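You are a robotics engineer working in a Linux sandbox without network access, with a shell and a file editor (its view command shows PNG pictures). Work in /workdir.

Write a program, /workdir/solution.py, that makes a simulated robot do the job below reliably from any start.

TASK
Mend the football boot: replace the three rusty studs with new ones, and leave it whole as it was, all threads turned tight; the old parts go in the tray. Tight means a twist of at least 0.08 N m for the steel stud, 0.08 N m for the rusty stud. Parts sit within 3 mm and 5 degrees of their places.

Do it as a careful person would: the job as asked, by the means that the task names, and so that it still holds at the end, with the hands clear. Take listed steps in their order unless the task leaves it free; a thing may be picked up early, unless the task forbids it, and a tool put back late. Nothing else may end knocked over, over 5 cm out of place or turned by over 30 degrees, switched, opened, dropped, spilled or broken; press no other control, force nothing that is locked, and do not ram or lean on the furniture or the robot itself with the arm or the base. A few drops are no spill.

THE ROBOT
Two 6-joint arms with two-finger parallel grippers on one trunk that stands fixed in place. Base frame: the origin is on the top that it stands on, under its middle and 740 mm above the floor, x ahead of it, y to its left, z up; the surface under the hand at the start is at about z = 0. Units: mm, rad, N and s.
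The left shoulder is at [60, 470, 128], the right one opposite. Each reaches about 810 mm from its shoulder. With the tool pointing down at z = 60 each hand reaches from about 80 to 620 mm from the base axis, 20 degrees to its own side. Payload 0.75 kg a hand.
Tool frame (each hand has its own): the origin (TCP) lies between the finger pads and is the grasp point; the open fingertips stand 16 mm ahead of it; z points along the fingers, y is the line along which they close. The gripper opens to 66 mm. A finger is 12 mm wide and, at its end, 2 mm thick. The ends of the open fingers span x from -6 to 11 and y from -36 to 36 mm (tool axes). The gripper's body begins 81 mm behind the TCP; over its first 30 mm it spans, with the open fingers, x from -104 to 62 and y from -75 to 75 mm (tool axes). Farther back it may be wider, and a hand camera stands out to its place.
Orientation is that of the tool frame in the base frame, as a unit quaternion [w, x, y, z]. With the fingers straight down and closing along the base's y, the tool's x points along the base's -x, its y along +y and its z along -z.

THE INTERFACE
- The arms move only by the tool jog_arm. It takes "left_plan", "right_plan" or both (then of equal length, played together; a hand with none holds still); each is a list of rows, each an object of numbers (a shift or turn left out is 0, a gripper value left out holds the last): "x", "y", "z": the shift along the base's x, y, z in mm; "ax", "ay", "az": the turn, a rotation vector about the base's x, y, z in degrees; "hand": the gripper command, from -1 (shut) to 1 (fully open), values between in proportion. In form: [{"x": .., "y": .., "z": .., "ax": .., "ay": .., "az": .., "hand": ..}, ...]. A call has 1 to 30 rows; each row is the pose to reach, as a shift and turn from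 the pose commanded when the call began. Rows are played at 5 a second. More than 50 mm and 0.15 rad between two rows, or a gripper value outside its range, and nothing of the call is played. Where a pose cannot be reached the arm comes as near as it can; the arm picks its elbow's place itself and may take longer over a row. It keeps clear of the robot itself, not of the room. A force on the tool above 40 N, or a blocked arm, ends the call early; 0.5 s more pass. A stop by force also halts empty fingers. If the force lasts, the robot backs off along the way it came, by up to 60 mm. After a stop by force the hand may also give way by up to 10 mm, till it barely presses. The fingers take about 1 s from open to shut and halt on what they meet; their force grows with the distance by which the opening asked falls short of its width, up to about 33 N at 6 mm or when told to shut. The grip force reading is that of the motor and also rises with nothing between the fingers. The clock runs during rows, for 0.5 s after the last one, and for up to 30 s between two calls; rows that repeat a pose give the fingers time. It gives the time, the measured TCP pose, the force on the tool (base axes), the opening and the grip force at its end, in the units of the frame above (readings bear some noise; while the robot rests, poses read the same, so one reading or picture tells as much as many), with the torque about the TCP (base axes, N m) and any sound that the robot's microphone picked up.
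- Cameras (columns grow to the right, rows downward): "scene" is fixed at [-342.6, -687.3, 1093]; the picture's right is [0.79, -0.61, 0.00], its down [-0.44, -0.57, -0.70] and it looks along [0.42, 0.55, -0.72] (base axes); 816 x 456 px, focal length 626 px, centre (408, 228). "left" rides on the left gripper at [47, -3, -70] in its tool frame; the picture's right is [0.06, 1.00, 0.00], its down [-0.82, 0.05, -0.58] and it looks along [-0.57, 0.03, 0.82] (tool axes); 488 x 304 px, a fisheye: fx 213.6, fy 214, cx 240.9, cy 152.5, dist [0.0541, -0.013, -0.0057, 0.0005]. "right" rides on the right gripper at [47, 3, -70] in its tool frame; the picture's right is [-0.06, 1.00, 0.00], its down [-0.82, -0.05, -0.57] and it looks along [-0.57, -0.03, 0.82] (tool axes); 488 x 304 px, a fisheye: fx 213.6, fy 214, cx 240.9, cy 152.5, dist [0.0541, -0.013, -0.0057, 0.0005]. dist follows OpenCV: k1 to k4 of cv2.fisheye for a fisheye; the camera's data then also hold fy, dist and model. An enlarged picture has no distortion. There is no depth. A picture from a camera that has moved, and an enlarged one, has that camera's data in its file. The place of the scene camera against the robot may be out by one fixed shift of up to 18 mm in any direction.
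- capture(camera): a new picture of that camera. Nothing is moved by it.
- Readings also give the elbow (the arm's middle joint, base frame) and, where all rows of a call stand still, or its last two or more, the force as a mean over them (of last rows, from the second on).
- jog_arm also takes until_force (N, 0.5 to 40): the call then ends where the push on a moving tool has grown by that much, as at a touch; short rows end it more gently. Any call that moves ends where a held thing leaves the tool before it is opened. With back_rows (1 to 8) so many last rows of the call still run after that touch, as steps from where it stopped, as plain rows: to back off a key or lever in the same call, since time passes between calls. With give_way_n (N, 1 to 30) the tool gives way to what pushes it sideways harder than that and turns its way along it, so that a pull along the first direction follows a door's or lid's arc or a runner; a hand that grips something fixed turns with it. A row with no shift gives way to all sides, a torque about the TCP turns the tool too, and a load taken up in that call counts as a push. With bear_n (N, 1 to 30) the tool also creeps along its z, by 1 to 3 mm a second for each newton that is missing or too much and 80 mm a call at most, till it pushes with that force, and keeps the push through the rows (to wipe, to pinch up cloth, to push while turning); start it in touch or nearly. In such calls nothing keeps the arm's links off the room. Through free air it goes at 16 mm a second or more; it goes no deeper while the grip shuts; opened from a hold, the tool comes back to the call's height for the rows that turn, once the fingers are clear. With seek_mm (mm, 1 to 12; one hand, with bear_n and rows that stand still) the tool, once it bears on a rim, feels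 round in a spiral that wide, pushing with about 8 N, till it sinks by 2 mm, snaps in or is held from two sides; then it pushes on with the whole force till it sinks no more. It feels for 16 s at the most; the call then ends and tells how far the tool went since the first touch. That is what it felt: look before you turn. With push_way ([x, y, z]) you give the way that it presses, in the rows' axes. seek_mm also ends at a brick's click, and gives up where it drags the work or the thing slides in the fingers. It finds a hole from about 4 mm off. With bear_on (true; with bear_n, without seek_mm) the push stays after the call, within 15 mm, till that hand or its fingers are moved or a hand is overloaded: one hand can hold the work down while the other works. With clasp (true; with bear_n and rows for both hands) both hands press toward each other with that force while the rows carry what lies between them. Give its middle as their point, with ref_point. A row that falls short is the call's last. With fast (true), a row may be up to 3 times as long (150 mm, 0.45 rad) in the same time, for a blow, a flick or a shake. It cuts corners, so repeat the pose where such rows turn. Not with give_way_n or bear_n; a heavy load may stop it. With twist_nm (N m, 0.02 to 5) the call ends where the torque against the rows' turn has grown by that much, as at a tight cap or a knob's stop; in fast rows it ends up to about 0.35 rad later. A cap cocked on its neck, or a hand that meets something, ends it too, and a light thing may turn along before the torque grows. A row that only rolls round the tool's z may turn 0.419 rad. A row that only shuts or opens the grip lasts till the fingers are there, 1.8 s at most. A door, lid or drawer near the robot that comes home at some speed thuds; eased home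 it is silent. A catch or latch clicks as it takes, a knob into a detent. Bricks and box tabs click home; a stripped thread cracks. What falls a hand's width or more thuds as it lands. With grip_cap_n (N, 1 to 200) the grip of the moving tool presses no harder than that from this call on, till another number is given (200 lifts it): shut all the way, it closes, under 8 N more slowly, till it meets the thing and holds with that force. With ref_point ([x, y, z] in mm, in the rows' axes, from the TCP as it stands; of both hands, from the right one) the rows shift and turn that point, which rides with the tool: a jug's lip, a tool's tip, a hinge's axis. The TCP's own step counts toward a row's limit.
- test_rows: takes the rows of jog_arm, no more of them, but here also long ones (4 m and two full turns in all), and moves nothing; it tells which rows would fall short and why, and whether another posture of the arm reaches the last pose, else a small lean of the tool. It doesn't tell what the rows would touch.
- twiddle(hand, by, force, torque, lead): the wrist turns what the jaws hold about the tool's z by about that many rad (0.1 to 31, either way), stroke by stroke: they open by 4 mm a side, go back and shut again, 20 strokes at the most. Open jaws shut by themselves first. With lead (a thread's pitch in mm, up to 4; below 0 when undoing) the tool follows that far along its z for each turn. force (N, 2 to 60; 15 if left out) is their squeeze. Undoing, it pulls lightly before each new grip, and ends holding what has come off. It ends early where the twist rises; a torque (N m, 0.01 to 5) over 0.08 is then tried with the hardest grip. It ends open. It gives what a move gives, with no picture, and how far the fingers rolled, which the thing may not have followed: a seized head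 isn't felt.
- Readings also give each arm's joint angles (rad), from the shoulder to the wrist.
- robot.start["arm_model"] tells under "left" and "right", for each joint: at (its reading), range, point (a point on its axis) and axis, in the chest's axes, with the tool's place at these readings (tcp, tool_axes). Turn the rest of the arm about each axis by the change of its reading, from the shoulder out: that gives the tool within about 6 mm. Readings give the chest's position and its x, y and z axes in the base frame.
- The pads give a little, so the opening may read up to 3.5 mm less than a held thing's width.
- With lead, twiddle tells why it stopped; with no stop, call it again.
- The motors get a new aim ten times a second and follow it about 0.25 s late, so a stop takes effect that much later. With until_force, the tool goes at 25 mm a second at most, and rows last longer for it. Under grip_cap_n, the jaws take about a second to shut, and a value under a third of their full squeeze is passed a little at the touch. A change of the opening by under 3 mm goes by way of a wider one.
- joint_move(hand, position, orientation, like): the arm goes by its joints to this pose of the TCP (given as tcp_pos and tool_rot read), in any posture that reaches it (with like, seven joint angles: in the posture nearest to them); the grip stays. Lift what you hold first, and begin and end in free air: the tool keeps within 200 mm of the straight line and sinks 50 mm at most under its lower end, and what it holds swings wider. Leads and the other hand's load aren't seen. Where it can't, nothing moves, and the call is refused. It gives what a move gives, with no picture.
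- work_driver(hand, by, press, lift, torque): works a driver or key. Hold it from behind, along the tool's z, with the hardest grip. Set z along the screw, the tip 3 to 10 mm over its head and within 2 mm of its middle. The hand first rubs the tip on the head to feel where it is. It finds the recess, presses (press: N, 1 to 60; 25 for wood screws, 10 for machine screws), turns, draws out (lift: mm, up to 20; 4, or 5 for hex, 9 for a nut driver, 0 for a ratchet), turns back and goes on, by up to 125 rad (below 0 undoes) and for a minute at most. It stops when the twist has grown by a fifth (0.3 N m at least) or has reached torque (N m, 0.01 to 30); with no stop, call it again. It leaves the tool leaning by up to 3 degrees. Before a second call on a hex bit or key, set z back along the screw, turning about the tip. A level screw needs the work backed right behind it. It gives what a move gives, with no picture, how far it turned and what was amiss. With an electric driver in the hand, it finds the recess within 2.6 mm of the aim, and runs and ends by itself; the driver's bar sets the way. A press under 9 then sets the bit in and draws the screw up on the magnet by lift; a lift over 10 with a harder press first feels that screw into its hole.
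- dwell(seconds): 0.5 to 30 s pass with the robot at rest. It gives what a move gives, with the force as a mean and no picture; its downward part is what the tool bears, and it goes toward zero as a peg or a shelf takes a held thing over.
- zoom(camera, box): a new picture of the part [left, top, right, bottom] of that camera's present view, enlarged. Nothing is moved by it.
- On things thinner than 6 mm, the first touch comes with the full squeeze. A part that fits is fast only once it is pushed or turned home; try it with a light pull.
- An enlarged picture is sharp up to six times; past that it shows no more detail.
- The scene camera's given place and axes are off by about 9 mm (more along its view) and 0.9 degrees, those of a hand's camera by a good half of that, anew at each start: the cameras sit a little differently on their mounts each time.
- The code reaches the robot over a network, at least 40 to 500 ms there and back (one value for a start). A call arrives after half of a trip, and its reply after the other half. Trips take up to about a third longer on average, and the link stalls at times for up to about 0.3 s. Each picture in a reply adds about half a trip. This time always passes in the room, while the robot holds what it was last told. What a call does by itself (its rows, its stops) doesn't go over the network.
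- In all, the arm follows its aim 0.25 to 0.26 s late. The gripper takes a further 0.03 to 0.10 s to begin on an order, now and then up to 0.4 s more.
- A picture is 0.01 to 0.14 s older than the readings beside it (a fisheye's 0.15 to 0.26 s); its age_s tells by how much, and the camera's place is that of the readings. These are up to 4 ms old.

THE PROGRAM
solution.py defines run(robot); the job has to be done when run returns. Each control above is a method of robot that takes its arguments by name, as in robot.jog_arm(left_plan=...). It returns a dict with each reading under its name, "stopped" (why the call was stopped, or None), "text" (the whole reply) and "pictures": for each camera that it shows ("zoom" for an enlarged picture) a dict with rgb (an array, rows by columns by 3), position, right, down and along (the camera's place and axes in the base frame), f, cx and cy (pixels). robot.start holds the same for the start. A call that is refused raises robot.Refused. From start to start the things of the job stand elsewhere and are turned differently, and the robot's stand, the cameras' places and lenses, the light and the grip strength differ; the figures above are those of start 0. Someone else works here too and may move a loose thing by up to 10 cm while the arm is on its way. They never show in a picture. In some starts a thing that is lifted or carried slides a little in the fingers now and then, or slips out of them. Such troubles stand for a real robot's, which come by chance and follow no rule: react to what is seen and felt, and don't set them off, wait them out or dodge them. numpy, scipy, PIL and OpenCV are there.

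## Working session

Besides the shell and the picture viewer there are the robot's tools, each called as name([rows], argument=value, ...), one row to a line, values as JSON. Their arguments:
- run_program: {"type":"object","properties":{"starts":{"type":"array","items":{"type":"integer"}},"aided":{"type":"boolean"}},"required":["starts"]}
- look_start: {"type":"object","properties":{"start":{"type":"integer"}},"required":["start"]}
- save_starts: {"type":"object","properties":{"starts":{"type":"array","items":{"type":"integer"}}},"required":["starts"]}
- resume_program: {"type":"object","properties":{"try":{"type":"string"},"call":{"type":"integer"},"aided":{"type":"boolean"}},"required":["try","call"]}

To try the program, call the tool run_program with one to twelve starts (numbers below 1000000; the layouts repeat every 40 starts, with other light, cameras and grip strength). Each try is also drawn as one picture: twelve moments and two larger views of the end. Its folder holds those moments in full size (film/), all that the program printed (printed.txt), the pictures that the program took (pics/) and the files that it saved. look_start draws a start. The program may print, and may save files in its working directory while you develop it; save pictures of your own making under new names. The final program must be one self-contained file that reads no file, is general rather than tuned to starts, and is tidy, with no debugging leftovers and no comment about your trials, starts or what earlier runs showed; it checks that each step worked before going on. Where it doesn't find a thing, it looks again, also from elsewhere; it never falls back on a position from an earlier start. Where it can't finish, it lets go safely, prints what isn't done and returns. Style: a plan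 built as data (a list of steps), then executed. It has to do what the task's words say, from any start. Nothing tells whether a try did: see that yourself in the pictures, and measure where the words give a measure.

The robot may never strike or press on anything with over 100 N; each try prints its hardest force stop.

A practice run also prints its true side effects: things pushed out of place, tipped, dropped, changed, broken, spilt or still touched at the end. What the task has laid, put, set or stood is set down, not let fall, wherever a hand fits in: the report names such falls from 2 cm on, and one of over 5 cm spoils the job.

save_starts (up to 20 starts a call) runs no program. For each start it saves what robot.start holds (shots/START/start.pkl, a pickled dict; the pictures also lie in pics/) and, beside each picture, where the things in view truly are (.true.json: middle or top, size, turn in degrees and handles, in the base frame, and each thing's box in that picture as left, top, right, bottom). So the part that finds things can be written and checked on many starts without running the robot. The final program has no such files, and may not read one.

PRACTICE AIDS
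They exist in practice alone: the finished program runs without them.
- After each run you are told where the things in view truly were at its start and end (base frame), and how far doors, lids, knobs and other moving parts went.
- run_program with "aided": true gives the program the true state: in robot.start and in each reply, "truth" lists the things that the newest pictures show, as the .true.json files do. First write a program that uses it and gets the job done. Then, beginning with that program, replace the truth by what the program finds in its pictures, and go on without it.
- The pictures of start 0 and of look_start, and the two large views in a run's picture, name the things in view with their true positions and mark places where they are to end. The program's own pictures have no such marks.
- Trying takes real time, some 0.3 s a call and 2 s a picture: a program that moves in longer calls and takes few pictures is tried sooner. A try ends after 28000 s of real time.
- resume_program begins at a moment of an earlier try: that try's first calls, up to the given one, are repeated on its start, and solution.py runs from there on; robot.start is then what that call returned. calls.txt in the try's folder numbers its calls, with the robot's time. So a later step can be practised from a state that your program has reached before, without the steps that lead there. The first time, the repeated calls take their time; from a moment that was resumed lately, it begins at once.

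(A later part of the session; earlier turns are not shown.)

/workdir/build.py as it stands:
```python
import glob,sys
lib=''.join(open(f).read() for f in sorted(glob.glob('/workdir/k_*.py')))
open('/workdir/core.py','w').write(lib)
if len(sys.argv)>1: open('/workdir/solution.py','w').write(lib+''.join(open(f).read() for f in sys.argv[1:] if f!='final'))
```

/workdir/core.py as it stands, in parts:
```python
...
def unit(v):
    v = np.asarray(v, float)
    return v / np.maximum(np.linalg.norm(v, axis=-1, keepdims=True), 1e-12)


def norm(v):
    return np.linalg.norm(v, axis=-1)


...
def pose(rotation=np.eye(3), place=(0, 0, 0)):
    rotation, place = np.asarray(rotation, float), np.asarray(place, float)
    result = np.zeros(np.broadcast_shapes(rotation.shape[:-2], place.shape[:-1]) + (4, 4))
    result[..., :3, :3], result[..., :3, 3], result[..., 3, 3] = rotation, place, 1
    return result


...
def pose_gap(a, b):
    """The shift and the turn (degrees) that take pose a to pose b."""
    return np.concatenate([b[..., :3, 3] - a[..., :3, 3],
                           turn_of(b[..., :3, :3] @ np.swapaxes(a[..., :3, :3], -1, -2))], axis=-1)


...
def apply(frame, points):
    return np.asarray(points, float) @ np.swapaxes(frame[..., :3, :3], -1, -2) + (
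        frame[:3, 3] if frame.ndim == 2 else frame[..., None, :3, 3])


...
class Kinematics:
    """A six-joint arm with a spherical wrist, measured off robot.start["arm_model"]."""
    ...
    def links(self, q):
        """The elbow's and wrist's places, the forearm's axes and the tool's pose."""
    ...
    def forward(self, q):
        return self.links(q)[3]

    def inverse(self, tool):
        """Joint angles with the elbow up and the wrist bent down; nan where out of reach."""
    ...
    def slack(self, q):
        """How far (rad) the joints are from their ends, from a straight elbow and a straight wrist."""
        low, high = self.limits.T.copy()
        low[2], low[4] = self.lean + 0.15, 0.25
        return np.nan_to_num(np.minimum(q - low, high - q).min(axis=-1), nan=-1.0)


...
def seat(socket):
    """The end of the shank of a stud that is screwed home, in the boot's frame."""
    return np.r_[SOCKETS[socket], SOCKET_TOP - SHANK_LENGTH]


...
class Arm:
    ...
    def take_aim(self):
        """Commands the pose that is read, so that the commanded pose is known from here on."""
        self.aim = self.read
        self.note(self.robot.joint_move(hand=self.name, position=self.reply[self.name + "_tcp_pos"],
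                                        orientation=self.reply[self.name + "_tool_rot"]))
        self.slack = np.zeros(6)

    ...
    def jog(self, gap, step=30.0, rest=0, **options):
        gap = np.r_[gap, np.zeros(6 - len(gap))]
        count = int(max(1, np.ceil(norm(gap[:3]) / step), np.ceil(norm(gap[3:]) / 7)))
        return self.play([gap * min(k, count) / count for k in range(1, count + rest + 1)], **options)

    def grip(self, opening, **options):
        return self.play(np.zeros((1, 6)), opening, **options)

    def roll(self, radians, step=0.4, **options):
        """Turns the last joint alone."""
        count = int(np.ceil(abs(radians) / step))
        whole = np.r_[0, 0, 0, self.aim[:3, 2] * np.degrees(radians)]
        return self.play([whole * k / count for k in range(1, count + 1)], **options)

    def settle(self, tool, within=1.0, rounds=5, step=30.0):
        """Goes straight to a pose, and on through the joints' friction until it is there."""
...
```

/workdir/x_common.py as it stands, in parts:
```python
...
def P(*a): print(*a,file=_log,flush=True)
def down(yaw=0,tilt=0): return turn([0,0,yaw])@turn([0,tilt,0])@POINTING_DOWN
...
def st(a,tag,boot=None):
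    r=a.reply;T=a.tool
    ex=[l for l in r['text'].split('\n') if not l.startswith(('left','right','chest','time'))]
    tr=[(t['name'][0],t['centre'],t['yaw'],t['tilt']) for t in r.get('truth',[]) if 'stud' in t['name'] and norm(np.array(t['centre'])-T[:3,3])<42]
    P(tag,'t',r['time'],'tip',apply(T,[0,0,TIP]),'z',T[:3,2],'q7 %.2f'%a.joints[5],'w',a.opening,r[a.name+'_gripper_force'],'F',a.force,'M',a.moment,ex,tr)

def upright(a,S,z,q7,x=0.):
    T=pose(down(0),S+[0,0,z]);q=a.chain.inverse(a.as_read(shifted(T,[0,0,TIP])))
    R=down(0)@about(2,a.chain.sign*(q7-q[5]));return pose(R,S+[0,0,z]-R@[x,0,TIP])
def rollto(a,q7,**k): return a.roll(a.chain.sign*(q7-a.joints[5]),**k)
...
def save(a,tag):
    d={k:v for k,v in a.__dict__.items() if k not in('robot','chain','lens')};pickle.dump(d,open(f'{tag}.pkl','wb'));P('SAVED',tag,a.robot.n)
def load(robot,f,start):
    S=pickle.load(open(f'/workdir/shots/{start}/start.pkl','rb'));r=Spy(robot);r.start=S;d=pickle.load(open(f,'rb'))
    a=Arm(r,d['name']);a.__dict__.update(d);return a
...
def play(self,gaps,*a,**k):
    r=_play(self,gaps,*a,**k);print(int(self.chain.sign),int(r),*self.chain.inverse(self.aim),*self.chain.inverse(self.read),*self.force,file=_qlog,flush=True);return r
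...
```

```bash
cd /workdir && sed -i 's/a=Arm(r,d\[.name.\]);a.__dict__.update(d);return a/a=Arm(r,d["name"]);a.__dict__.update(d);a.note(robot.start);return a/' x_common.py && cat > x_2.py <<'E'
def run(robot):
    a=load(robot,'/workdir/runs/015_start6/tight.pkl',6);boot=pose(place=[240,-35,0]);S=apply(boot,seat(1))
    st(a,'begin');a.grip(32);a.take_aim();a.jog([0,0,5]);rollto(a,-2.8)
    a.settle(upright(a,S,9.5,-2.8),.7,step=10,rounds=5);a.grip(0);st(a,'shut')
    for i in range(30):
        a.roll(.1 if i<22 else .3);st(a,'more %.3f'%(a.chain.inverse(a.aim)[5]-a.chain.inverse(a.read)[5]))
E
python3 build.py x_common.py x_2.py
```

```text
(no output)
```

resume_program(try="015_start6", call=167, aided=true)

```text
start 6: the program ran to its end; ended at 324 s after 40 calls; force stops 0; side effects: rusty stud is still touched; picture: runs/017_start6/film.png
truly, at the start (base frame, mm): steel stud middle [219.0, 60.0, 164.0], turned -90.0 degrees; steel stud middle [178.0, -231.0, 13.0], turned -108.0 degrees; steel stud middle [151.0, -32.0, 13.0], turned 135.0 degrees; steel stud middle [268.0, -75.0, 164.0], turned -90.0 degrees; steel stud middle [218.0, -130.0, 164.0], turned -90.0 degrees; steel stud middle [134.0, -183.0, 13.0], turned -170.0 degrees; rusty stud middle [261.0, 60.0, 164.0], turned -90.0 degrees; rusty stud middle [213.0, -75.0, 164.0], turned -90.0 degrees; rusty stud middle [267.0, -130.0, 164.0], turned -90.0 degrees; scrap tray top [302.0, 175.0, 4.0], turned 6.0 degrees; tray middle [302.0, 175.0, 14.0], turned 6.0 degrees; leaflet middle [491.0, -173.0, 133.0], turned -108.0 degrees
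truly, at the end (base frame, mm): steel stud middle [219.0, 60.0, 164.0], turned -90.0 degrees; steel stud middle [178.0, -231.0, 13.0], turned -108.0 degrees; steel stud middle [151.0, -32.0, 13.0], turned 135.0 degrees; steel stud middle [268.0, -75.0, 164.0], turned -90.0 degrees; steel stud middle [218.0, -130.0, 164.0], turned -90.0 degrees; steel stud middle [134.0, -183.0, 13.0], turned -170.0 degrees; rusty stud middle [261.0, 60.0, 164.0], turned -90.0 degrees; rusty stud middle [213.0, -75.0, 164.0], turned -90.0 degrees; rusty stud middle [267.0, -130.0, 164.0], turned 3.0 degrees; scrap tray top [302.0, 175.0, 4.0], turned 6.0 degrees; leaflet middle [491.0, -173.0, 133.0], turned -108.0 degrees; tray middle [302.0, 175.0, 14.0], turned 6.0 degrees
```

```bash
cd /workdir && sed 's/z \[.*q7/q7/' runs/017_start6/log.txt | cut -c1-250
```

```text
begin t 290.3 tip [ 264.43 -129.    159.15] q7 1.54 w 17.7 33.5 F [-1.2 -0.9  2.6] M [ 0.08 -0.07 -0.06] ['stopped in row 13 (right hand): the torque grew by the amount asked; the commanded pose is now the measured one'] [('r', [267.0, -130.0, 164.0]
shut t 300.5 tip [ 266.39 -130.67  156.21] q7 -2.79 w 20.9 32.7 F [ 0.7  1.7 -0.7] M [-0.11  0.05  0.01] [] [('r', [267.0, -130.0, 164.0], 2.0, 0)]
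more 0.078 t 301.3 tip [ 266.31 -130.72  156.27] q7 -2.78 w 20.9 33.2 F [ 2.3 -0.3  0.7] M [ 0.22 -0.02  0.73] [] [('r', [267.0, -130.0, 164.0], 2.0, 0)]
more 0.083 t 302.0 tip [ 266.2  -130.62  156.18] q7 -2.68 w 21.0 33.3 F [ 1.8 -0.3 -0.4] M [0.04 0.01 0.65] [] [('r', [267.0, -130.0, 164.0], 2.0, 0)]
more 0.073 t 302.8 tip [ 266.22 -130.58  156.19] q7 -2.57 w 20.7 33.1 F [0.6 0.4 0.5] M [ 0.03 -0.02  0.58] [] [('r', [267.0, -130.0, 164.0], 2.0, 0)]
more 0.056 t 303.5 tip [ 266.23 -130.49  156.18] q7 -2.45 w 20.0 33.4 F [ 0.1 -1.2  0.2] M [0.05 0.02 0.43] [] [('r', [267.0, -130.0, 164.0], 2.0, 0)]
more 0.095 t 304.3 tip [ 266.34 -130.48  156.18] q7 -2.40 w 20.1 33.0 F [ 1.2  0.5 -0.3] M [0.02 0.1  0.83] [] [('r', [267.0, -130.0, 164.0], 2.0, 0)]
more 0.116 t 305.0 tip [ 267.01 -130.37  156.35] q7 -2.32 w 20.3 33.1 F [ 2.4  2.8 -0.1] M [-0.08  0.02  0.96] [] [('r', [267.0, -130.0, 164.0], 2.0, 0)]
more 0.106 t 305.8 tip [ 267.98 -129.97  156.42] q7 -2.20 w 20.8 33.4 F [ 4.   3.8 -0.1] M [-0.01  0.    0.88] [] [('r', [267.0, -130.0, 164.0], 2.0, 0)]
more 0.099 t 306.6 tip [ 269.26 -130.05  156.1 ] q7 -2.10 w 20.9 32.6 F [ 3.7  3.1 -1.3] M [-0.01 -0.01  0.77] [] [('r', [267.0, -130.0, 164.0], 2.0, 0)]
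more 0.068 t 307.3 tip [ 270.48 -131.05  156.37] q7 -1.97 w 20.1 32.6 F [ 4.7  3.9 -4. ] M [ 0.07 -0.13  0.58] [] [('r', [267.0, -130.0, 164.0], 2.0, 0)]
more 0.076 t 308.1 tip [ 271.39 -131.57  156.17] q7 -1.87 w 19.8 33.0 F [ 4.5  2.4 -1.4] M [ 0.11 -0.08  0.63] [] [('r', [267.0, -130.0, 164.0], 2.0, 0)]
more 0.091 t 308.8 tip [ 272.15 -132.2   156.31] q7 -1.79 w 19.7 33.6 F [ 6.2  3.2 -2.7] M [ 0.06 -0.03  0.76] [] [('r', [267.0, -130.0, 164.0], 2.0, 0)]
more 0.030 t 309.6 tip [ 273.36 -133.99  156.16] q7 -1.63 w 18.0 33.0 F [4.9 1.2 0. ] M [-0.02 -0.1   0.2 ] [] [('r', [267.0, -130.0, 164.0], 2.0, 0)]
more 0.029 t 310.3 tip [ 273.76 -134.97  156.11] q7 -1.53 w 17.2 32.7 F [ 3.4 -1.6  0.2] M [ 0.13 -0.07  0.33] [] [('r', [267.0, -130.0, 164.0], 2.0, 0)]
more 0.018 t 311.1 tip [ 274.36 -136.86  156.35] q7 -1.42 w 14.2 32.6 F [ 2.2 -3.9  0. ] M [-0.06 -0.09  0.1 ] [] [('r', [267.0, -130.0, 164.0], 2.0, 0)]
more 0.000 t 311.9 tip [ 278.62 -140.78  156.32] q7 -1.40 w 0.1 22.4 F [0.9 1.1 0.7] M [-0.05 -0.03 -0.02] ['stopped in row 1 (right hand): the held thing left the tool; the commanded pose is now the measured one'] [('r', [267.0, -130.0, 164.0], 3.0,
more 0.005 t 312.7 tip [ 278.73 -140.89  156.31] q7 -1.30 w 0.1 22.4 F [1.3 1.4 0.6] M [0.01 0.01 0.03] [] [('r', [267.0, -130.0, 164.0], 3.0, 0)]
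more 0.005 t 313.5 tip [ 278.81 -140.97  156.33] q7 -1.20 w 0.1 22.3 F [ 0.6 -0.2 -0.2] M [-0.04  0.03  0.01] [] [('r', [267.0, -130.0, 164.0], 3.0, 0)]
more 0.006 t 314.2 tip [ 279.68 -141.59  156.34] q7 -1.10 w 0.1 22.5 F [-1.6 -0.6 -0.4] M [ 0.08 -0.05  0.01] [] [('r', [267.0, -130.0, 164.0], 3.0, 0)]
more 0.000 t 315.0 tip [ 279.51 -141.4   156.33] q7 -1.00 w 0.1 22.5 F [0.3 0.6 1.3] M [-0.11  0.02 -0.03] [] [('r', [267.0, -130.0, 164.0], 3.0, 0)]
more 0.003 t 315.7 tip [ 280.05 -141.8   156.36] q7 -0.90 w 0.1 23.0 F [ 0.1 -0.8  0.5] M [0.01 0.01 0.06] [] [('r', [267.0, -130.0, 164.0], 3.0, 0)]
more 0.009 t 316.5 tip [ 279.49 -142.72  156.37] q7 -0.81 w 0.1 22.4 F [-2.9 -3.7  2.6] M [0.1  0.02 0.07] [] [('r', [267.0, -130.0, 164.0], 3.0, 0)]
more 0.006 t 317.2 tip [ 279.1  -143.7   156.57] q7 -0.70 w 0.1 22.4 F [-1.9 -5.6  1.2] M [ 0.08 -0.05  0.08] [] [('r', [267.0, -130.0, 164.0], 3.0, 0)]
more -0.000 t 318.0 tip [ 279.33 -144.32  156.61] q7 -0.39 w 0.1 22.8 F [-1.5 -2.9  0.2] M [-0.06  0.07 -0.01] [] [('r', [267.0, -130.0, 164.0], 3.0, 0)]
more -0.004 t 318.7 tip [ 279.08 -143.84  156.12] q7 -0.09 w 0.1 22.5 F [-1.5 -3.4 -1. ] M [ 0.05 -0.06  0.  ] [] [('r', [267.0, -130.0, 164.0], 3.0, 0)]
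more -0.003 t 319.5 tip [ 278.83 -144.08  156.23] q7 0.21 w 0.1 22.5 F [-0.9 -1.6 -0.6] M [ 0.03 -0.03  0.02] [] [('r', [267.0, -130.0, 164.0], 3.0, 0)]
more -0.002 t 320.2 tip [ 278.46 -143.46  156.05] q7 0.51 w 0.1 22.4 F [-2.2 -3.  -0.8] M [ 0.06 -0.07  0.01] [] [('r', [267.0, -130.0, 164.0], 3.0, 0)]
more 0.002 t 321.1 tip [ 277.25 -144.18  156.54] q7 0.80 w 0.1 23.1 F [-2.7 -6.4 -1.5] M [ 0.09 -0.07  0.05] [] [('r', [267.0, -130.0, 164.0], 3.0, 0)]
more 0.021 t 321.9 tip [ 275.24 -146.85  157.14] q7 1.08 w 0.1 22.5 F [ -8.4 -12.1   2.6] M [ 0.18 -0.13  0.2 ] [] [('r', [267.0, -130.0, 164.0], 3.0, 0)]
more 0.046 t 322.6 tip [ 272.23 -149.45  157.44] q7 1.36 w 0.1 22.2 F [-12.1 -19.8   7.6] M [ 0.17 -0.12  0.4 ] [] [('r', [267.0, -130.0, 164.0], 3.0, 1)]
more 0.055 t 323.6 tip [ 268.24 -151.12  157.94] q7 1.65 w 0.1 22.2 F [-15.7 -22.8   7.8] M [ 0.15 -0.19  0.47] [] [('r', [267.0, -130.0, 164.0], 3.0, 1)]
```

```bash
cd /workdir && cat > fr.py <<'E'
import sys,numpy as np
np.set_printoptions(precision=1,suppress=True,linewidth=200,threshold=100000)
d=np.loadtxt(f'runs/{sys.argv[1]}/q.txt')[int(sys.argv[2]):int(sys.argv[3])]
aim,q=d[:,2:8],d[:,8:14]
print('aim-q (6) | dq (6) mrad')
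print(np.c_[(aim-q)[1:]*1e3,np.clip(np.diff(q,axis=0)*1e3,-99,99),d[1:,16]])
E
python3 fr.py 017_start6 0 11; python3 fr.py 013_start6 0 70
```

```text
aim-q (6) | dq (6) mrad
[[ -0.5  -6.7 -13.3   1.2   1.6  -1.4   0.5   4.6  -0.6  -1.   14.4   0.2  -2.2]
 [ -0.4  -6.6 -11.8   0.4  -1.1  -3.4  -0.1  -0.2  -1.5   0.8   2.6 -99.   -0.9]
 [ -2.4 -17.2 -10.7   1.    0.3  -0.7  -1.7  -0.1  -0.1  -8.  -24.8  -2.3  -0.3]
 [ -0.3 -16.9 -10.6   0.7   7.9   5.5  -2.2  -0.3   1.    8.1   5.6   1.   -0.2]
 [  2.8 -17.5  -9.2  -1.4   2.5   4.4   0.2   0.6  -1.4  -9.    5.7   1.1   0.6]
 [ -0.9 -17.5   0.2   5.9  -0.4   1.    3.7  -0.    5.7   1.3  -3.8   3.9   0.6]
 [ -2.1 -17.7  -9.4   0.3  -0.5  -5.1  -2.    0.2   0.1   5.6   0.1  -0.9   0.1]
 [ -1.9 -17.3  -9.7   1.6   0.9  -5.1  -0.2  -0.4   0.3  -1.3  -1.4  -0.   -0.7]
 [ -3.4 -17.4  -9.4   4.2   0.2  77.9   1.5   0.   -0.2  -2.7   0.7  17.1   0.7]
 [ -3.3 -18.1  -8.7   3.3  -0.7  83.2  -0.1   0.8  -0.8   0.9   0.9  94.7  -0.4]]
aim-q (6) | dq (6) mrad
[[ -1.8  -9.5  -7.2   1.9  -1.2  -6.   99.   99.  -99.    4.2 -99.  -99.   -2. ]
 [  0.3 -32.6   8.1   1.4  -4.5  -6.3  -0.5  -1.7  -1.9   0.6  11.8  -0.4   2.2]
 [ -0.7 -21.6   1.7   1.3  -5.7   3.1  21.3 -15.9  99.  -71.5 -99.   99.    1.7]
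 [ -0.9 -20.9  -5.    2.   -0.2  -4.3   3.9  -1.7  43.3  -0.2 -37.8 -99.    1.8]
 [ -0.5 -20.4  -5.6   2.   -0.   -3.9  -0.5  -0.5   0.6   0.   -0.2  -0.5   1.3]
 [ -1.   -3.7 -16.6  -0.1  -4.2   4.5 -79.2  69.5 -10.4   1.9 -63.2  99.   -0.9]
 [  2.9  -5.6 -14.9  -1.2  -5.1  -0.7   3.    7.7  -2.6   1.   -3.    6.   -2.1]
 [ -0.1  -9.3  -8.6  -2.   -0.5   5.4   3.    3.7  -6.3   0.8  -4.6  99.   -1. ]
 [  0.5 -10.4   6.   -0.9  -7.1   3.2   4.8   2.1  38.7 -10.9 -40.5  11.    1.5]
 [ -3.  -10.    1.6  -1.8   1.5  -4.2  -2.3  -1.5  15.4  -1.2 -11.5  -1.2   0.6]
 [ -1.5  -9.7 -12.5  -2.3   4.2  -2.5  -1.4   0.2   0.1   0.5  12.3  -1.9  -1.7]
 [  2.1  -9.3 -11.7  -2.8  -4.    4.5  -0.5  -0.2  -0.8   0.5  -3.5  -0.4  -0.3]
 [  2.   -9.1 -11.   -2.8  -5.4   4.5   0.1   0.3  -0.7   0.    0.4   0.1  -1. ]
 [  1.3  -5.    1.2  -2.8  -2.9  -0.9   0.7   7.3  57.9  -0.1 -69.3   6.    0.8]
 [ -1.3  -4.3  -2.2  -0.1   0.7  -4.2   2.6  -0.7   3.4  -2.6  -3.7   3.2   5.8]
 [  0.4  -3.9  -1.   -1.5  -1.1  -9.2  -1.7  -0.4  -1.3   1.4   1.8 -99.    6.5]
 [  0.9  -4.1  -3.6   0.1   0.5  -4.6  -0.5   0.2   2.6  -1.6  -1.6  -4.6   1.7]
 [  0.2  -5.8  -7.1   1.6   1.    5.1   0.7   1.7   3.6  -1.5  -0.5  99.   -0.7]
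 [  1.2  -7.  -18.8   4.9   6.3   5.7  -0.9   0.4  -0.3   1.4   4.2  14.4  -2.3]
 [  1.   -9.  -15.2   4.6   1.6   2.5   1.3   0.9  -3.6   0.8   4.8   3.7  -2. ]
 [  0.  -20.3 -11.9   3.8  -3.5  -4.5   0.7   0.1  -3.3   0.5  -1.3   0.5  -1. ]
 [ -0.4 -20.1 -11.9   1.8  -1.2  -3.9  -0.5  -0.3  -0.    1.2  -2.3  -0.6   0.3]
 [  1.7 -19.3 -12.8  -2.    0.4  -1.3  -2.1  -0.8   0.9   3.8  -1.7  -2.5  -0.5]
 [  0.8 -19.9  -9.7   1.5  -2.5  -7.8   0.8   0.6  -3.   -3.4   2.9 -99.   -0.5]
 [  0.8 -19.7  -9.4   1.4  -2.8  -1.5  -0.   -0.3  -0.3   0.    0.3  -6.4  -1.8]
 [  1.1 -18.1  -9.1  -0.6  -0.2  11.8  -0.3  -1.6  -0.3   2.1  -2.6  99.    0. ]
 [ -1.  -18.1  -8.9   2.    0.3  -0.7   2.1  -0.   -0.2  -2.6  -0.4  12.4   0. ]
 [  1.6 -17.1  -9.1   1.   -0.2  -9.   -2.5  -0.9   0.2   1.    0.4 -99.    2. ]
 [  0.8 -17.   -9.    2.3   1.3  -5.6   0.8  -0.1  -0.1  -1.3  -1.4  -3.4  -0.2]
 [  0.1 -15.4 -10.5   1.5   4.3  10.    0.7  -1.6   1.4   0.8  -3.1  99.    0.1]
 [ -0.1  -4.3 -12.   -0.9   5.8   1.6   0.3   1.1  -2.4  -1.7   9.4  27.    0.2]
 [ -1.   -4.  -12.5   0.2   3.4   0.7   0.8  -0.4   0.6  -1.2   2.5   0.9  -0.4]
 [ -1.1  -6.3  -7.    0.3  -2.7  -7.7   0.1   2.4  -5.5  -0.1   6.1 -99.    5.4]
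 [ -1.4  -6.   -8.5  -0.1   4.2  -3.9   0.4  -0.4   1.5   0.4  -6.9  -3.8   0.5]
 [ -0.5  -8.1  -6.7   0.7  -2.    3.9  -0.9   2.1  -1.8  -0.8   6.2  99.   -0.8]
 [ -1.2 -22.2  -6.    1.3   0.1   6.3   0.1   1.    0.3   0.4  -5.4   7.5   0.3]
 [ -1.8 -21.9  -5.1   1.5  -0.7  -1.8  -0.1  -0.3  -0.3   0.3   7.2   8.   -1.8]
 [ -2.5 -21.6  -4.2   1.8  -7.   -5.4   0.   -0.3   0.   -0.1  -0.1  -8.4  -0.3]
 [  1.3 -22.2  -2.2  -2.4  -7.8   4.8  -4.4   0.6  -1.1   4.5   0.8   0.6  -0.8]
 [ -1.2 -20.   -4.3  -1.7  -6.3   2.2   2.5  -2.3   2.1  -0.7  -1.5   2.7   0.6]
 [ -1.4 -18.3  -4.8  -1.9  -4.4  -7.8   0.1  -1.6   0.5   0.2  -1.9 -99.    1.4]
 [ -1.1 -18.9  -4.1  -0.6  -2.7   1.1  -0.3   0.6  -0.8  -1.4  -1.7  -8.9   0.5]
 [  1.2 -18.1  -6.3   1.6  -2.6   6.5  -2.3  -0.8   2.2  -2.2  -0.1  99.   -1.4]
 [  5.  -18.1 -13.6  -0.5  -1.9   1.8   3.6  -0.3  -0.1   1.9   0.4  14.6  -0.6]
 [  0.2 -17.3 -12.6   1.   -0.2  -6.2   4.9  -0.8  -1.1  -3.3  -1.1  -3.1  -2. ]
 [ -3.7 -15.8 -13.1   4.3   3.3  -2.1  -4.6  -0.7   0.6   1.4   3.5  -4.9  -1.9]
 [ -4.7  -6.5 -11.6   5.3  -4.9  -1.5   0.8   2.7  -1.5  -1.1   1.7   6.6   0. ]
 [ -4.2  -7.9 -11.3   3.4  -3.   -0.8  -0.5   1.3  -0.2   1.9  -1.9  -0.6   0.4]
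 [ -2.   -7.  -10.2  -0.7  -4.3  -6.   -2.2  -0.8  -1.1   4.1   1.3 -99.    2.5]
 [ -2.2  -7.3  -9.6  -0.7  -4.8  -5.5   0.2   0.2  -0.6  -0.1   0.4  -0.6  -0.8]
 [ -0.6  -6.9  -9.1   0.3  -2.1   5.   -1.6  -0.4  -0.4  -1.   -2.6  99.    0.2]
 [  3.2 -20.3 -10.6  -5.    4.    6.8  -0.3   0.4  -0.5   0.7   2.5  12.3  -0.8]
 [  3.2 -20.4 -10.8  -4.9   2.2   4.4   0.    0.   -0.7  -0.    0.8   4.3  -0.8]
 [  2.9 -19.5 -12.8  -1.    2.6  -1.6   0.4  -0.9   1.8  -4.   -5.8  -0.4  -0.6]
 [  2.7 -19.7 -10.7  -1.7   8.2  -1.7   0.1   0.2  -1.    0.    0.8   0.1  -0.5]
 [  1.  -18.5 -12.1  -3.8   2.9  -0.2   1.8  -1.2   1.5   2.1   5.3  -1.5  -0.3]
 [ -1.1 -19.6  -7.9  -0.4  -0.2  -7.8   2.1   1.1  -4.3  -3.4   3.1 -99.    0.1]
 [ -0.7 -21.2 -18.8   0.2   6.6  -8.3  -0.4  -1.3 -25.4  -0.2  32.2  -2.8  -1.7]
 [ -0.4 -21.  -13.    0.3  -0.5   6.   -0.4  -0.2  -5.8  -0.2   7.1  99.   -1.3]
 [  1.2 -26.5 -18.9   0.8   7.4   9.1 -11.4  -1.3 -58.9  17.8  54.6   6.8  -1.2]
 [  6.6 -27.2  -8.9  -6.5  -2.6   2.7   2.6   0.7 -10.2  -1.7  10.8   6.5  -1.2]
 [  2.2 -25.8  -0.4  -1.2  -6.4  -5.9   4.4  -1.4   1.1  -5.3 -12.6   2.2   0.2]
 [ -2.1 -27.5   2.2   3.3  -1.   -3.8  -1.9   1.7  -2.6   0.3   5.3  -2.1   1. ]
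 [ -1.1 -24.1  -5.2   0.8   0.5  -3.6  -1.6  -3.4   7.4   2.5  -7.9  -0.3   1.6]]
```

```bash
cd /workdir
cat > x_2.py <<'E'
def jgo(a,q):
    q0=a.chain.inverse(a.aim);n=int(np.ceil(max(np.abs(q-q0).max()/.06,1)))
    Ts=[a.chain.forward(q0+(q-q0)*k/n) for k in range(1,n+1)]
    for i in range(0,n,15): a.play([pose_gap(a.aim,T) for T in Ts[i:i+15]])
def run(robot):
    out=[];A={}
    for n in('right','left'):
        a=A[n]=Arm(robot,n);s=-a.chain.sign;a.take_aim()
        jgo(a,a.chain.inverse(pose(down(0),[300,s*470,320])))
    for n,a in A.items():
        s=-a.chain.sign
        for (x,y,z,t) in((220,400,310,0),(200,250,300,0),(200,120,290,0),(220,30,270,0),(220,-60,270,25),(220,-150,290,50),(200,100,300,50),(220,300,330,20)):
            yaw=np.degrees(np.arctan2(s*(y-470),x-60));T=pose(down(yaw,-t),[x,s*y,z]);q=a.chain.inverse(T)
            if a.chain.slack(q)<.02: P('skip',x,y);continue
            jgo(a,q)
            for k in(35,40,45,-25,-30,-35,25,30):
                jgo(a,q+k*1e-3*np.array([1,1,-1,1,1,1]));out.append(np.r_[a.chain.sign,k,a.chain.inverse(a.aim),a.chain.inverse(a.read)])
        jgo(a,a.chain.inverse(pose(down(0),[300,s*470,320])))
    np.save('fr.npy',out)
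E
python3 build.py x_common.py x_2.py
```

```text
(no output)
```

run_program(starts=[1,2,3,4,6,7])

```text
start 1: the program ran to its end; ended at 207 s after 152 calls; force stops 0; side effects: none; picture: runs/018_start1/film.png
truly, at the start (base frame, mm): steel stud middle [219.0, 60.0, 164.0], turned -90.0 degrees; steel stud middle [165.0, -383.0, 10.0], turned 77.0 degrees; steel stud middle [224.0, -223.0, 13.0], turned 12.0 degrees; steel stud middle [268.0, -75.0, 164.0], turned -90.0 degrees; steel stud middle [218.0, -130.0, 164.0], turned -90.0 degrees; steel stud middle [125.0, -188.0, 13.0], turned 91.0 degrees; rusty stud middle [261.0, 60.0, 164.0], turned -90.0 degrees; rusty stud middle [213.0, -75.0, 164.0], turned -90.0 degrees; rusty stud middle [267.0, -130.0, 164.0], turned -90.0 degrees; scrap tray top [221.0, 183.0, 4.0], turned 6.0 degrees; leaflet middle [465.0, -217.0, 133.0], turned -88.0 degrees; tray middle [221.0, 183.0, 14.0], turned 6.0 degrees
truly, at the end (base frame, mm): steel stud middle [219.0, 60.0, 164.0], turned -90.0 degrees; steel stud middle [165.0, -383.0, 10.0], turned 77.0 degrees; steel stud middle [224.0, -223.0, 13.0], turned 12.0 degrees; steel stud middle [268.0, -75.0, 164.0], turned -90.0 degrees; steel stud middle [218.0, -130.0, 164.0], turned -90.0 degrees; steel stud middle [125.0, -188.0, 13.0], turned 91.0 degrees; rusty stud middle [261.0, 60.0, 164.0], turned -90.0 degrees; rusty stud middle [213.0, -75.0, 164.0], turned -90.0 degrees; rusty stud middle [267.0, -130.0, 164.0], turned -90.0 degrees; scrap tray top [221.0, 183.0, 4.0], turned 6.0 degrees; leaflet middle [465.0, -217.0, 133.0], turned -88.0 degrees; tray middle [221.0, 183.0, 14.0], turned 6.0 degrees

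start 2: the program ran to its end; ended at 180 s after 153 calls; force stops 0; side effects: none; picture: runs/018_start2/film.png
truly, at the start (base frame, mm): steel stud middle [219.0, 110.0, 164.0], turned -90.0 degrees; steel stud middle [183.0, -385.0, 13.0], turned 41.0 degrees; steel stud middle [122.0, -163.0, 13.0], turned -22.0 degrees; steel stud middle [268.0, -25.0, 164.0], turned -90.0 degrees; steel stud middle [218.0, -80.0, 164.0], turned -90.0 degrees; steel stud middle [132.0, -79.0, 13.0], turned 132.0 degrees; rusty stud middle [261.0, 110.0, 164.0], turned -90.0 degrees; rusty stud middle [213.0, -25.0, 164.0], turned -90.0 degrees; rusty stud middle [267.0, -80.0, 164.0], turned -90.0 degrees; scrap tray top [246.0, 287.0, 4.0], turned -97.0 degrees; tray middle [246.0, 287.0, 14.0], turned -97.0 degrees; leaflet middle [462.0, -327.0, 133.0], turned -106.0 degrees
truly, at the end (base frame, mm): steel stud middle [219.0, 110.0, 164.0], turned -90.0 degrees; steel stud middle [183.0, -385.0, 13.0], turned 41.0 degrees; steel stud middle [122.0, -163.0, 13.0], turned -22.0 degrees; steel stud middle [268.0, -25.0, 164.0], turned -90.0 degrees; steel stud middle [218.0, -80.0, 164.0], turned -90.0 degrees; steel stud middle [132.0, -79.0, 13.0], turned 132.0 degrees; rusty stud middle [261.0, 110.0, 164.0], turned -90.0 degrees; rusty stud middle [213.0, -25.0, 164.0], turned -90.0 degrees; rusty stud middle [267.0, -80.0, 164.0], turned -90.0 degrees; scrap tray top [246.0, 287.0, 4.0], turned -97.0 degrees; leaflet middle [462.0, -327.0, 133.0], turned -106.0 degrees; tray middle [246.0, 287.0, 14.0], turned -97.0 degrees

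start 3: the program ran to its end; ended at 208 s after 154 calls; force stops 0; side effects: none; picture: runs/018_start3/film.png
truly, at the start (base frame, mm): steel stud middle [269.0, 110.0, 164.0], turned -90.0 degrees; steel stud middle [409.0, -55.0, 13.0], turned 55.0 degrees; steel stud middle [216.0, -61.0, 13.0], turned -85.0 degrees; steel stud middle [318.0, -25.0, 164.0], turned -90.0 degrees; steel stud middle [268.0, -80.0, 164.0], turned -90.0 degrees; steel stud middle [246.0, -370.0, 13.0], turned 126.0 degrees; rusty stud middle [311.0, 110.0, 164.0], turned -90.0 degrees; rusty stud middle [263.0, -25.0, 164.0], turned -90.0 degrees; rusty stud middle [317.0, -80.0, 164.0], turned -90.0 degrees; scrap tray top [153.0, 101.0, 4.0], turned -153.0 degrees; tray middle [153.0, 101.0, 14.0], turned -153.0 degrees; leaflet middle [570.0, -188.0, 133.0], turned -88.0 degrees
truly, at the end (base frame, mm): steel stud middle [269.0, 110.0, 164.0], turned -90.0 degrees; steel stud middle [409.0, -55.0, 13.0], turned 55.0 degrees; steel stud middle [216.0, -61.0, 13.0], turned -85.0 degrees; steel stud middle [318.0, -25.0, 164.0], turned -90.0 degrees; steel stud middle [268.0, -80.0, 164.0], turned -90.0 degrees; steel stud middle [246.0, -370.0, 13.0], turned 126.0 degrees; rusty stud middle [311.0, 110.0, 164.0], turned -90.0 degrees; rusty stud middle [263.0, -25.0, 164.0], turned -90.0 degrees; rusty stud middle [317.0, -80.0, 164.0], turned -90.0 degrees; scrap tray top [153.0, 101.0, 4.0], turned -153.0 degrees

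start 4: the program ran to its end; ended at 205 s after 153 calls; force stops 0; side effects: none; picture: runs/018_start4/film.png
truly, at the start (base frame, mm): steel stud middle [169.0, 110.0, 164.0], turned -90.0 degrees; steel stud middle [89.0, -241.0, 13.0], turned -80.0 degrees; steel stud middle [290.0, -162.0, 13.0], turned 42.0 degrees; steel stud middle [218.0, -25.0, 164.0], turned -90.0 degrees; steel stud middle [168.0, -80.0, 164.0], turned -90.0 degrees; steel stud middle [98.0, -86.0, 13.0], turned -125.0 degrees; rusty stud middle [211.0, 110.0, 164.0], turned -90.0 degrees; rusty stud middle [163.0, -25.0, 164.0], turned -90.0 degrees; rusty stud middle [217.0, -80.0, 164.0], turned -90.0 degrees; scrap tray top [233.0, 302.0, 4.0], turned -73.0 degrees; tray middle [233.0, 302.0, 14.0], turned -73.0 degrees; leaflet middle [479.0, -218.0, 133.0], turned -97.0 degrees
truly, at the end (base frame, mm): steel stud middle [169.0, 110.0, 164.0], turned -90.0 degrees; steel stud middle [89.0, -241.0, 13.0], turned -80.0 degrees; steel stud middle [290.0, -162.0, 13.0], turned 42.0 degrees; steel stud middle [218.0, -25.0, 164.0], turned -90.0 degrees; steel stud middle [168.0, -80.0, 164.0], turned -90.0 degrees; steel stud middle [98.0, -86.0, 13.0], turned -125.0 degrees; rusty stud middle [211.0, 110.0, 164.0], turned -90.0 degrees; rusty stud middle [163.0, -25.0, 164.0], turned -90.0 degrees; rusty stud middle [217.0, -80.0, 164.0], turned -90.0 degrees; scrap tray top [233.0, 302.0, 4.0], turned -73.0 degrees; tray middle [233.0, 302.0, 14.0], turned -73.0 degrees; leaflet middle [479.0, -218.0, 133.0], turned -97.0 degrees

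start 6: the program ran to its end; ended at 167 s after 154 calls; force stops 0; side effects: none; picture: runs/018_start6/film.png
truly, at the start (base frame, mm): steel stud middle [219.0, 60.0, 164.0], turned -90.0 degrees; steel stud middle [178.0, -231.0, 13.0], turned -108.0 degrees; steel stud middle [151.0, -32.0, 13.0], turned 135.0 degrees; steel stud middle [268.0, -75.0, 164.0], turned -90.0 degrees; steel stud middle [218.0, -130.0, 164.0], turned -90.0 degrees; steel stud middle [134.0, -183.0, 13.0], turned -170.0 degrees; rusty stud middle [261.0, 60.0, 164.0], turned -90.0 degrees; rusty stud middle [213.0, -75.0, 164.0], turned -90.0 degrees; rusty stud middle [267.0, -130.0, 164.0], turned -90.0 degrees; scrap tray top [302.0, 175.0, 4.0], turned 6.0 degrees; tray middle [302.0, 175.0, 14.0], turned 6.0 degrees; leaflet middle [491.0, -173.0, 133.0], turned -108.0 degrees
truly, at the end (base frame, mm): steel stud middle [219.0, 60.0, 164.0], turned -90.0 degrees; steel stud middle [178.0, -231.0, 13.0], turned -108.0 degrees; steel stud middle [151.0, -32.0, 13.0], turned 135.0 degrees; steel stud middle [268.0, -75.0, 164.0], turned -90.0 degrees; steel stud middle [218.0, -130.0, 164.0], turned -90.0 degrees; steel stud middle [134.0, -183.0, 13.0], turned -170.0 degrees; rusty stud middle [261.0, 60.0, 164.0], turned -90.0 degrees; rusty stud middle [213.0, -75.0, 164.0], turned -90.0 degrees; rusty stud middle [267.0, -130.0, 164.0], turned -90.0 degrees; scrap tray top [302.0, 175.0, 4.0], turned 6.0 degrees; leaflet middle [491.0, -173.0, 133.0], turned -108.0 degrees; tray middle [302.0, 175.0, 14.0], turned 6.0 degrees

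start 7: the program crashed; ended at 154 s after 131 calls; force stops 0; side effects: none; picture: runs/018_start7/film.png
truly, at the start (base frame, mm): steel stud middle [269.0, 10.0, 164.0], turned -90.0 degrees; steel stud middle [309.0, -484.0, 13.0], turned -106.0 degrees; steel stud middle [189.0, -207.0, 13.0], turned -94.0 degrees; steel stud middle [318.0, -125.0, 164.0], turned -90.0 degrees; steel stud middle [268.0, -180.0, 164.0], turned -90.0 degrees; steel stud middle [227.0, -330.0, 13.0], turned 95.0 degrees; rusty stud middle [311.0, 10.0, 164.0], turned -90.0 degrees; rusty stud middle [263.0, -125.0, 164.0], turned -90.0 degrees; rusty stud middle [317.0, -180.0, 164.0], turned -90.0 degrees; scrap tray top [354.0, 213.0, 4.0], turned -96.0 degrees; leaflet middle [506.0, -341.0, 133.0], turned -90.0 degrees; tray middle [354.0, 213.0, 14.0], turned -96.0 degrees
truly, at the end (base frame, mm): steel stud middle [309.0, -484.0, 13.0], turned -106.0 degrees; steel stud middle [189.0, -207.0, 13.0], turned -94.0 degrees; steel stud middle [318.0, -125.0, 164.0], turned -90.0 degrees; steel stud middle [268.0, -180.0, 164.0], turned -90.0 degrees; steel stud middle [227.0, -330.0, 13.0], turned 95.0 degrees; rusty stud middle [263.0, -125.0, 164.0], turned -90.0 degrees; rusty stud middle [317.0, -180.0, 164.0], turned -90.0 degrees; scrap tray top [354.0, 213.0, 4.0], turned -96.0 degrees; leaflet middle [506.0, -341.0, 133.0], turned -90.0 degrees
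Traceback (most recent call last):
  File "solution.py", line 584, in run
    jgo(a,q+k*1e-3*np.array([1,1,-1,1,1,1]));out.append(np.r_[a.chain.sign,k,a.chain.inverse(a.aim),a.chain.inverse(a.read)])
    ~~~^^^^^^^^^^^^^^^^^^^^^^^^^^^^^^^^^^^^^
  File "solution.py", line 571, in jgo
    for i in range(0,n,15): a.play([pose_gap(a.aim,T) for T in Ts[i:i+15]])
                            ~~~~~~^^^^^^^^^^^^^^^^^^^^^^^^^^^^^^^^^^^^^^^^^
  File "solution.py", line 566, in play
    r=_play(self,gaps,*a,**k);print(int(self.chain.sign),int(r),*self.chain.inverse(self.aim),*self.chain.inverse(self.read),*self.force,file=_qlog,flush=True);return r
  File "solution.py", line 475, in play
    self.note(self.robot.jog_arm(**{self.name + "_plan": rows}, **options))
              ~~~~~~~~~~~~~~~~~~^^^^^^^^^^^^^^^^^^^^^^^^^^^^^^^^^^^^^^^^^^
Refused: row 1 steps farther than a row can; nothing moved
```

```bash
cd /workdir && cat > fr2.py <<'E'
import sys,numpy as np,pickle
from core import *
np.set_printoptions(precision=1,suppress=True,linewidth=200,threshold=100000)
S=pickle.load(open('shots/6/start.pkl','rb'));K={1:Kinematics(S['arm_model']['right'],np.array(S['chest position'])),-1:Kinematics(S['arm_model']['left'],np.array(S['chest position']))}
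for s in (1,2,3,4,6):
    d=np.load(f'runs/018_start{s}/fr.npy').reshape(-1,8,14)
    for sg in(1,-1):
        print('start',s,sg)
        for b in d[d[:,0,0]==sg]:
            e=(b[:,2:8]-b[:,8:14])*1e3;up=e[[1,2,7]].mean(0);dn=e[[4,5]].mean(0);k=K[sg]
            el,wr,_,T=k.links(b[0,2:8]);r=[norm((p-k.shoulder)[:2]) for p in(el,wr,T[:3,3])]
            if s in(1,6) or b is d[0] or abs(r[2]-530)<10: print('  r',np.round(r),'mid',(up+dn)/2,'half',np.abs(up-dn)/2)
E
python3 fr2.py
```

```text
start 1 1
  r [ 99. 185. 178.] mid [ 0.4 -4.7 -6.9  2.4  0.  -0. ] half [1.4 6.2 9.5 4.8 5.  2.4]
  r [ 21. 272. 265.] mid [-2.7 -9.  -8.7  2.4 -0.9 -0.9] half [ 3.7  8.9 10.4  3.2  5.3  2.5]
  r [ 95. 387. 380.] mid [ -0.3 -13.7  -6.5   2.3  -1.1   3.1] half [ 2.4 13.1 11.2  3.2  5.2  1.8]
  r [193. 477. 470.] mid [  1.8 -19.3  -8.    0.8  -1.    2.9] half [ 1.7 17.  11.   4.1  6.7  0.6]
  r [187. 478. 556.] mid [ -0.3 -18.8  -9.8   1.   -1.    1.3] half [ 3.4 12.6  5.2  3.   3.7  2.9]
  r [200. 496. 644.] mid [ -0.6 -19.1 -12.7   1.4  -2.7  -0.8] half [ 2.1 15.6  8.1  1.5  5.2  0.5]
  r [ 47. 253. 402.] mid [  2.5  -6.  -13.1   1.1  -1.1  -1.5] half [0.5 6.2 7.5 2.9 5.2 0.4]
  r [105. 175. 237.] mid [-1.9 -3.6 -8.5  2.6 -1.5 -1.7] half [5.3 6.5 9.6 1.6 4.9 3.8]
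start 1 -1
  r [ 99. 185. 178.] mid [ 1.2 -4.5 -7.7  1.4  1.5 -0.2] half [4.5 4.9 6.5 1.4 3.4 2.9]
  r [ 21. 271. 264.] mid [ 3.4 -8.8 -5.6  0.7 -0.5  3.2] half [ 0.1 10.8 10.5  3.   5.4  1. ]
  r [ 95. 387. 380.] mid [  0.2 -14.3  -9.4   1.    0.8  -0.2] half [ 1.4 10.9  6.1  2.1  3.   1.4]
  r [193. 477. 470.] mid [ -1.2 -18.   -9.4   1.7   1.9  -0.9] half [ 1.5 16.5 10.4  4.3  6.5  1.8]
  r [187. 478. 556.] mid [ -0.9 -18.3 -10.9   1.7  -1.1  -0.8] half [ 3.3 17.5 10.8  0.2  8.1  2.6]
  r [200. 495. 644.] mid [ -0.8 -23.2  -6.5   2.7  -4.5  -4. ] half [ 3.1 15.4  4.8  1.   0.2  2.6]
  r [ 47. 253. 402.] mid [ -2.8  -6.9 -12.2   5.7  -0.7  -4.8] half [2.7 8.1 8.8 1.1 4.6 3.3]
  r [105. 175. 237.] mid [-1.9 -5.  -5.5  1.5 -2.8 -2.9] half [1.1 7.2 9.6 3.5 6.  0.2]
start 2 1
start 2 -1
start 3 1
start 3 -1
start 4 1
start 4 -1
start 6 1
  r [ 99. 185. 178.] mid [-0.8 -6.1 -5.6 -0.8 -0.5 -0.6] half [ 0.5  4.9 10.   4.7  5.5  0.1]
  r [ 21. 271. 264.] mid [-3.2 -7.8 -6.6  3.5 -1.5 -2. ] half [2.  6.8 9.7 2.5 6.  3.2]
  r [ 95. 387. 380.] mid [ -2.2 -14.2  -7.    3.9  -1.3  -3.9] half [ 2.6 11.6  7.6  3.1  3.1  3.8]
  r [193. 477. 470.] mid [ -0.4 -19.   -7.5   1.3  -0.1  -2.7] half [ 2.8 13.2  5.8  2.7  2.6  4.4]
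  r [187. 478. 556.] mid [ -1.2 -21.8  -6.1   1.9  -3.   -1.7] half [ 1.9 13.7  7.3  3.5  3.2  2.4]
  r [200. 495. 644.] mid [ -1.  -18.4 -14.8   2.5  -0.8  -2.2] half [ 1.7 12.5  3.4  5.3  0.   1. ]
  r [ 47. 253. 401.] mid [  3.2  -8.6 -10.7  -5.   -1.6   7.1] half [0.1 8.2 8.6 5.  2.9 0.9]
  r [105. 175. 237.] mid [-2.4 -4.1 -6.6  1.6 -3.7 -2.1] half [2.8 5.2 8.1 1.6 2.6 3.8]
start 6 -1
  r [ 99. 185. 178.] mid [-1.2 -4.9 -5.4  0.3 -3.1 -1.9] half [0.6 4.9 7.9 4.  4.5 1.6]
  r [ 21. 272. 265.] mid [ 3.6 -8.1 -7.  -1.1 -1.4  3.6] half [ 0.6  8.3 10.6  4.   7.2  0.1]
  r [ 95. 387. 380.] mid [  0.4 -17.5  -2.1   0.8  -3.8   2.7] half [ 0.8 10.6  6.9  3.4  3.7  0.6]
  r [193. 477. 470.] mid [  0.5 -20.7  -3.3  -0.7  -2.6   0.5] half [ 0.6 15.  10.1  5.   5.6  0.6]
  r [187. 478. 556.] mid [  1.5 -18.4  -9.2  -0.9  -1.8   0.7] half [ 0.9 16.7 11.6  4.8  5.8  0.6]
  r [200. 496. 644.] mid [  1.7 -19.7 -11.6   0.6  -2.6   0. ] half [ 2.  13.8  4.9  3.8  1.1  2.9]
  r [ 47. 253. 402.] mid [ 2.5 -7.1 -9.9 -2.9 -4.3  7.1] half [ 0.4  8.3 10.4  4.2  6.4  3.6]
  r [105. 175. 237.] mid [ 1.1 -7.8 -5.1  0.6 -3.1  1.2] half [1.3 5.1 7.7 4.5 2.2 0. ]
```

```bash
cd /workdir && cat > fr3.py <<'E'
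import sys,numpy as np,pickle
from core import *
np.set_printoptions(precision=3,suppress=True,linewidth=200,threshold=100000)
S=pickle.load(open('shots/6/start.pkl','rb'));K={1:Kinematics(S['arm_model']['right'],np.array(S['chest position'])),-1:Kinematics(S['arm_model']['left'],np.array(S['chest position']))}
R=[]
for s in (1,2,3,4,6):
    d=np.load(f'runs/018_start{s}/fr.npy').reshape(-1,8,14)
    for b in d:
        k=K[int(b[0,0])]
        for i,dr in((0,1),(1,1),(2,1),(3,-1),(4,-1),(5,-1),(6,1),(7,1)):
            el,wr,_,T=k.links(b[i,8:14]);u=unit(np.r_[(wr-k.shoulder)[:2],0]);r=[(p-k.shoulder)@u for p in(el,wr,T[:3,3])]
            R.append(np.r_[s,b[0,0],i,dr,r[0],r[1]-r[0],r[2]-r[1],(b[i,2:8]-b[i,8:14])*1e3,(b[i,8:14]-b[i-1,8:14])*1e3])
R=np.array(R);R=R[R[:,2]>0]
for j in range(6):
    dr=R[:,3]*(-1 if j==2 else 1);F=np.c_[np.ones(len(R)),R[:,4:7]/100];X=np.c_[F,F*dr[:,None]];y=R[:,7+j]
    c=np.linalg.lstsq(X,y,rcond=None)[0];e=y-X@c
    print(j,c,'sd',e.std(),'by start/arm (mid,half)',[(round(e[m].mean(),1),round((e*dr)[m].mean(),1)) for s in(1,2,3,4,6) for g in(1,-1) for m in[(R[:,0]==s)&(R[:,1]==g)]].__repr__().replace('np.float64',''))
    print('   by step',[(i,round((e*dr)[R[:,2]==i].mean(),1),round((R[:,13+j]*dr)[R[:,2]==i].mean(),1),round((R[:,13+j]*dr)[R[:,2]==i].std(),1)) for i in range(1,8)].__repr__().replace('np.float64',''))
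E
python3 fr3.py
```

```text
0 [ -3.254   0.078   1.143   0.066 -10.645  -0.09    4.241  -0.37 ] sd 2.7584017383731725 by start/arm (mid,half) [((-0.3), (0.2)), ((-0.3), (0.1)), ((-0.2), (-0.3)), ((0.4), (0.5)), ((0.1), (-0.1)), ((-0.4), (0.6)), ((0.4), (-0.3)), ((0.3), (0.4)), ((-1.0), (-0.4)), ((1.0), (-0.7))]
   by step [(1, (0.3), (3.5), (3.3)), (2, (0.5), (4.8), (2.7)), (3, (-0.8), (67.4), (3.6)), (4, (0.7), (3.5), (3.4)), (5, (0.1), (5.6), (3.1)), (6, (-0.9), (57.9), (3.4)), (7, (0.2), (3.9), (3.6))]
1 [-17.008  -4.991   2.15   -0.163  -6.543   2.888   5.545  -0.026] sd 2.890080572513335 by start/arm (mid,half) [((1.2), (0.2)), ((0.5), (1.2)), ((0.6), (0.0)), ((-0.6), (-0.1)), ((-0.7), (-0.0)), ((-0.8), (0.3)), ((-0.8), (-0.8)), ((0.1), (0.1)), ((0.2), (-1.0)), ((0.3), (0.0))]
   by step [(1, (0.1), (5.4), (2.5)), (2, (-0.5), (5.6), (2.7)), (3, (0.0), (49.2), (8.5)), (4, (0.1), (5.1), (3.0)), (5, (-0.1), (5.2), (3.2)), (6, (0.6), (38.3), (8.8)), (7, (-0.2), (5.9), (2.9))]
2 [ 26.469   0.219 -11.277  -2.2    -9.521  -0.247   6.346  -0.585] sd 4.733335652129968 by start/arm (mid,half) [((-1.8), (0.9)), ((-0.7), (0.8)), ((-1.0), (0.8)), ((1.1), (-0.5)), ((0.7), (-1.5)), ((0.4), (0.6)), ((1.8), (-1.4)), ((-0.4), (-0.3)), ((-0.4), (-0.3)), ((0.2), (1.0))]
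   by step [(1, (-0.0), (5.9), (3.4)), (2, (-0.7), (5.7), (3.9)), (3, (1.0), (52.9), (6.2)), (4, (-0.4), (6.5), (4.1)), (5, (-0.6), (5.2), (4.2)), (6, (1.3), (42.4), (6.1)), (7, (-0.6), (7.0), (4.6))]
3 [-4.845  0.135  1.954 -0.075 13.777 -0.143 -3.428 -0.155] sd 3.129970290603805 by start/arm (mid,half) [((0.6), (-0.3)), ((0.5), (-1.4)), ((0.6), (-0.1)), ((-0.8), (-0.1)), ((0.2), (0.1)), ((0.2), (0.0)), ((-1.1), (0.7)), ((0.0), (0.4)), ((0.6), (0.3)), ((-0.8), (0.4))]
   by step [(1, (0.3), (5.4), (3.7)), (2, (-0.8), (6.0), (4.9)), (3, (0.2), (63.2), (4.6)), (4, (-0.2), (5.4), (3.7)), (5, (0.0), (4.7), (3.8)), (6, (0.7), (52.0), (4.6)), (7, (-0.2), (5.8), (4.3))]
4 [-6.796 -0.052  1.948 -1.227 -6.036 -0.038  3.765 -0.608] sd 3.7048757528375056 by start/arm (mid,half) [((0.4), (0.5)), ((0.7), (0.4)), ((-0.1), (-0.7)), ((-0.3), (0.8)), ((0.5), (-0.4)), ((0.3), (-0.2)), ((-0.8), (-0.1)), ((0.3), (0.2)), ((-0.1), (-1.0)), ((-0.9), (0.5))]
   by step [(1, (0.0), (5.0), (3.4)), (2, (-0.3), (5.3), (4.0)), (3, (1.0), (60.1), (5.2)), (4, (-0.3), (6.3), (4.2)), (5, (-0.7), (5.4), (4.6)), (6, (0.7), (50.7), (5.3)), (7, (-0.4), (6.1), (4.2))]
5 [-10.456  -0.137   3.725  -0.69   11.306   0.596  -3.384  -0.374] sd 3.8431504283761346 by start/arm (mid,half) [((0.0), (-0.1)), ((-1.0), (0.1)), ((-0.8), (-0.4)), ((0.8), (0.2)), ((-0.2), (0.6)), ((0.3), (-0.0)), ((0.6), (-0.6)), ((-0.3), (0.5)), ((-0.8), (0.8)), ((1.3), (-1.1))]
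   by step [(1, (-0.5), (5.6), (4.1)), (2, (-0.4), (4.9), (5.6)), (3, (1.0), (66.3), (5.2)), (4, (0.2), (5.9), (4.2)), (5, (-1.2), (6.3), (4.6)), (6, (1.1), (57.0), (5.4)), (7, (-0.2), (6.3), (4.6))]
```

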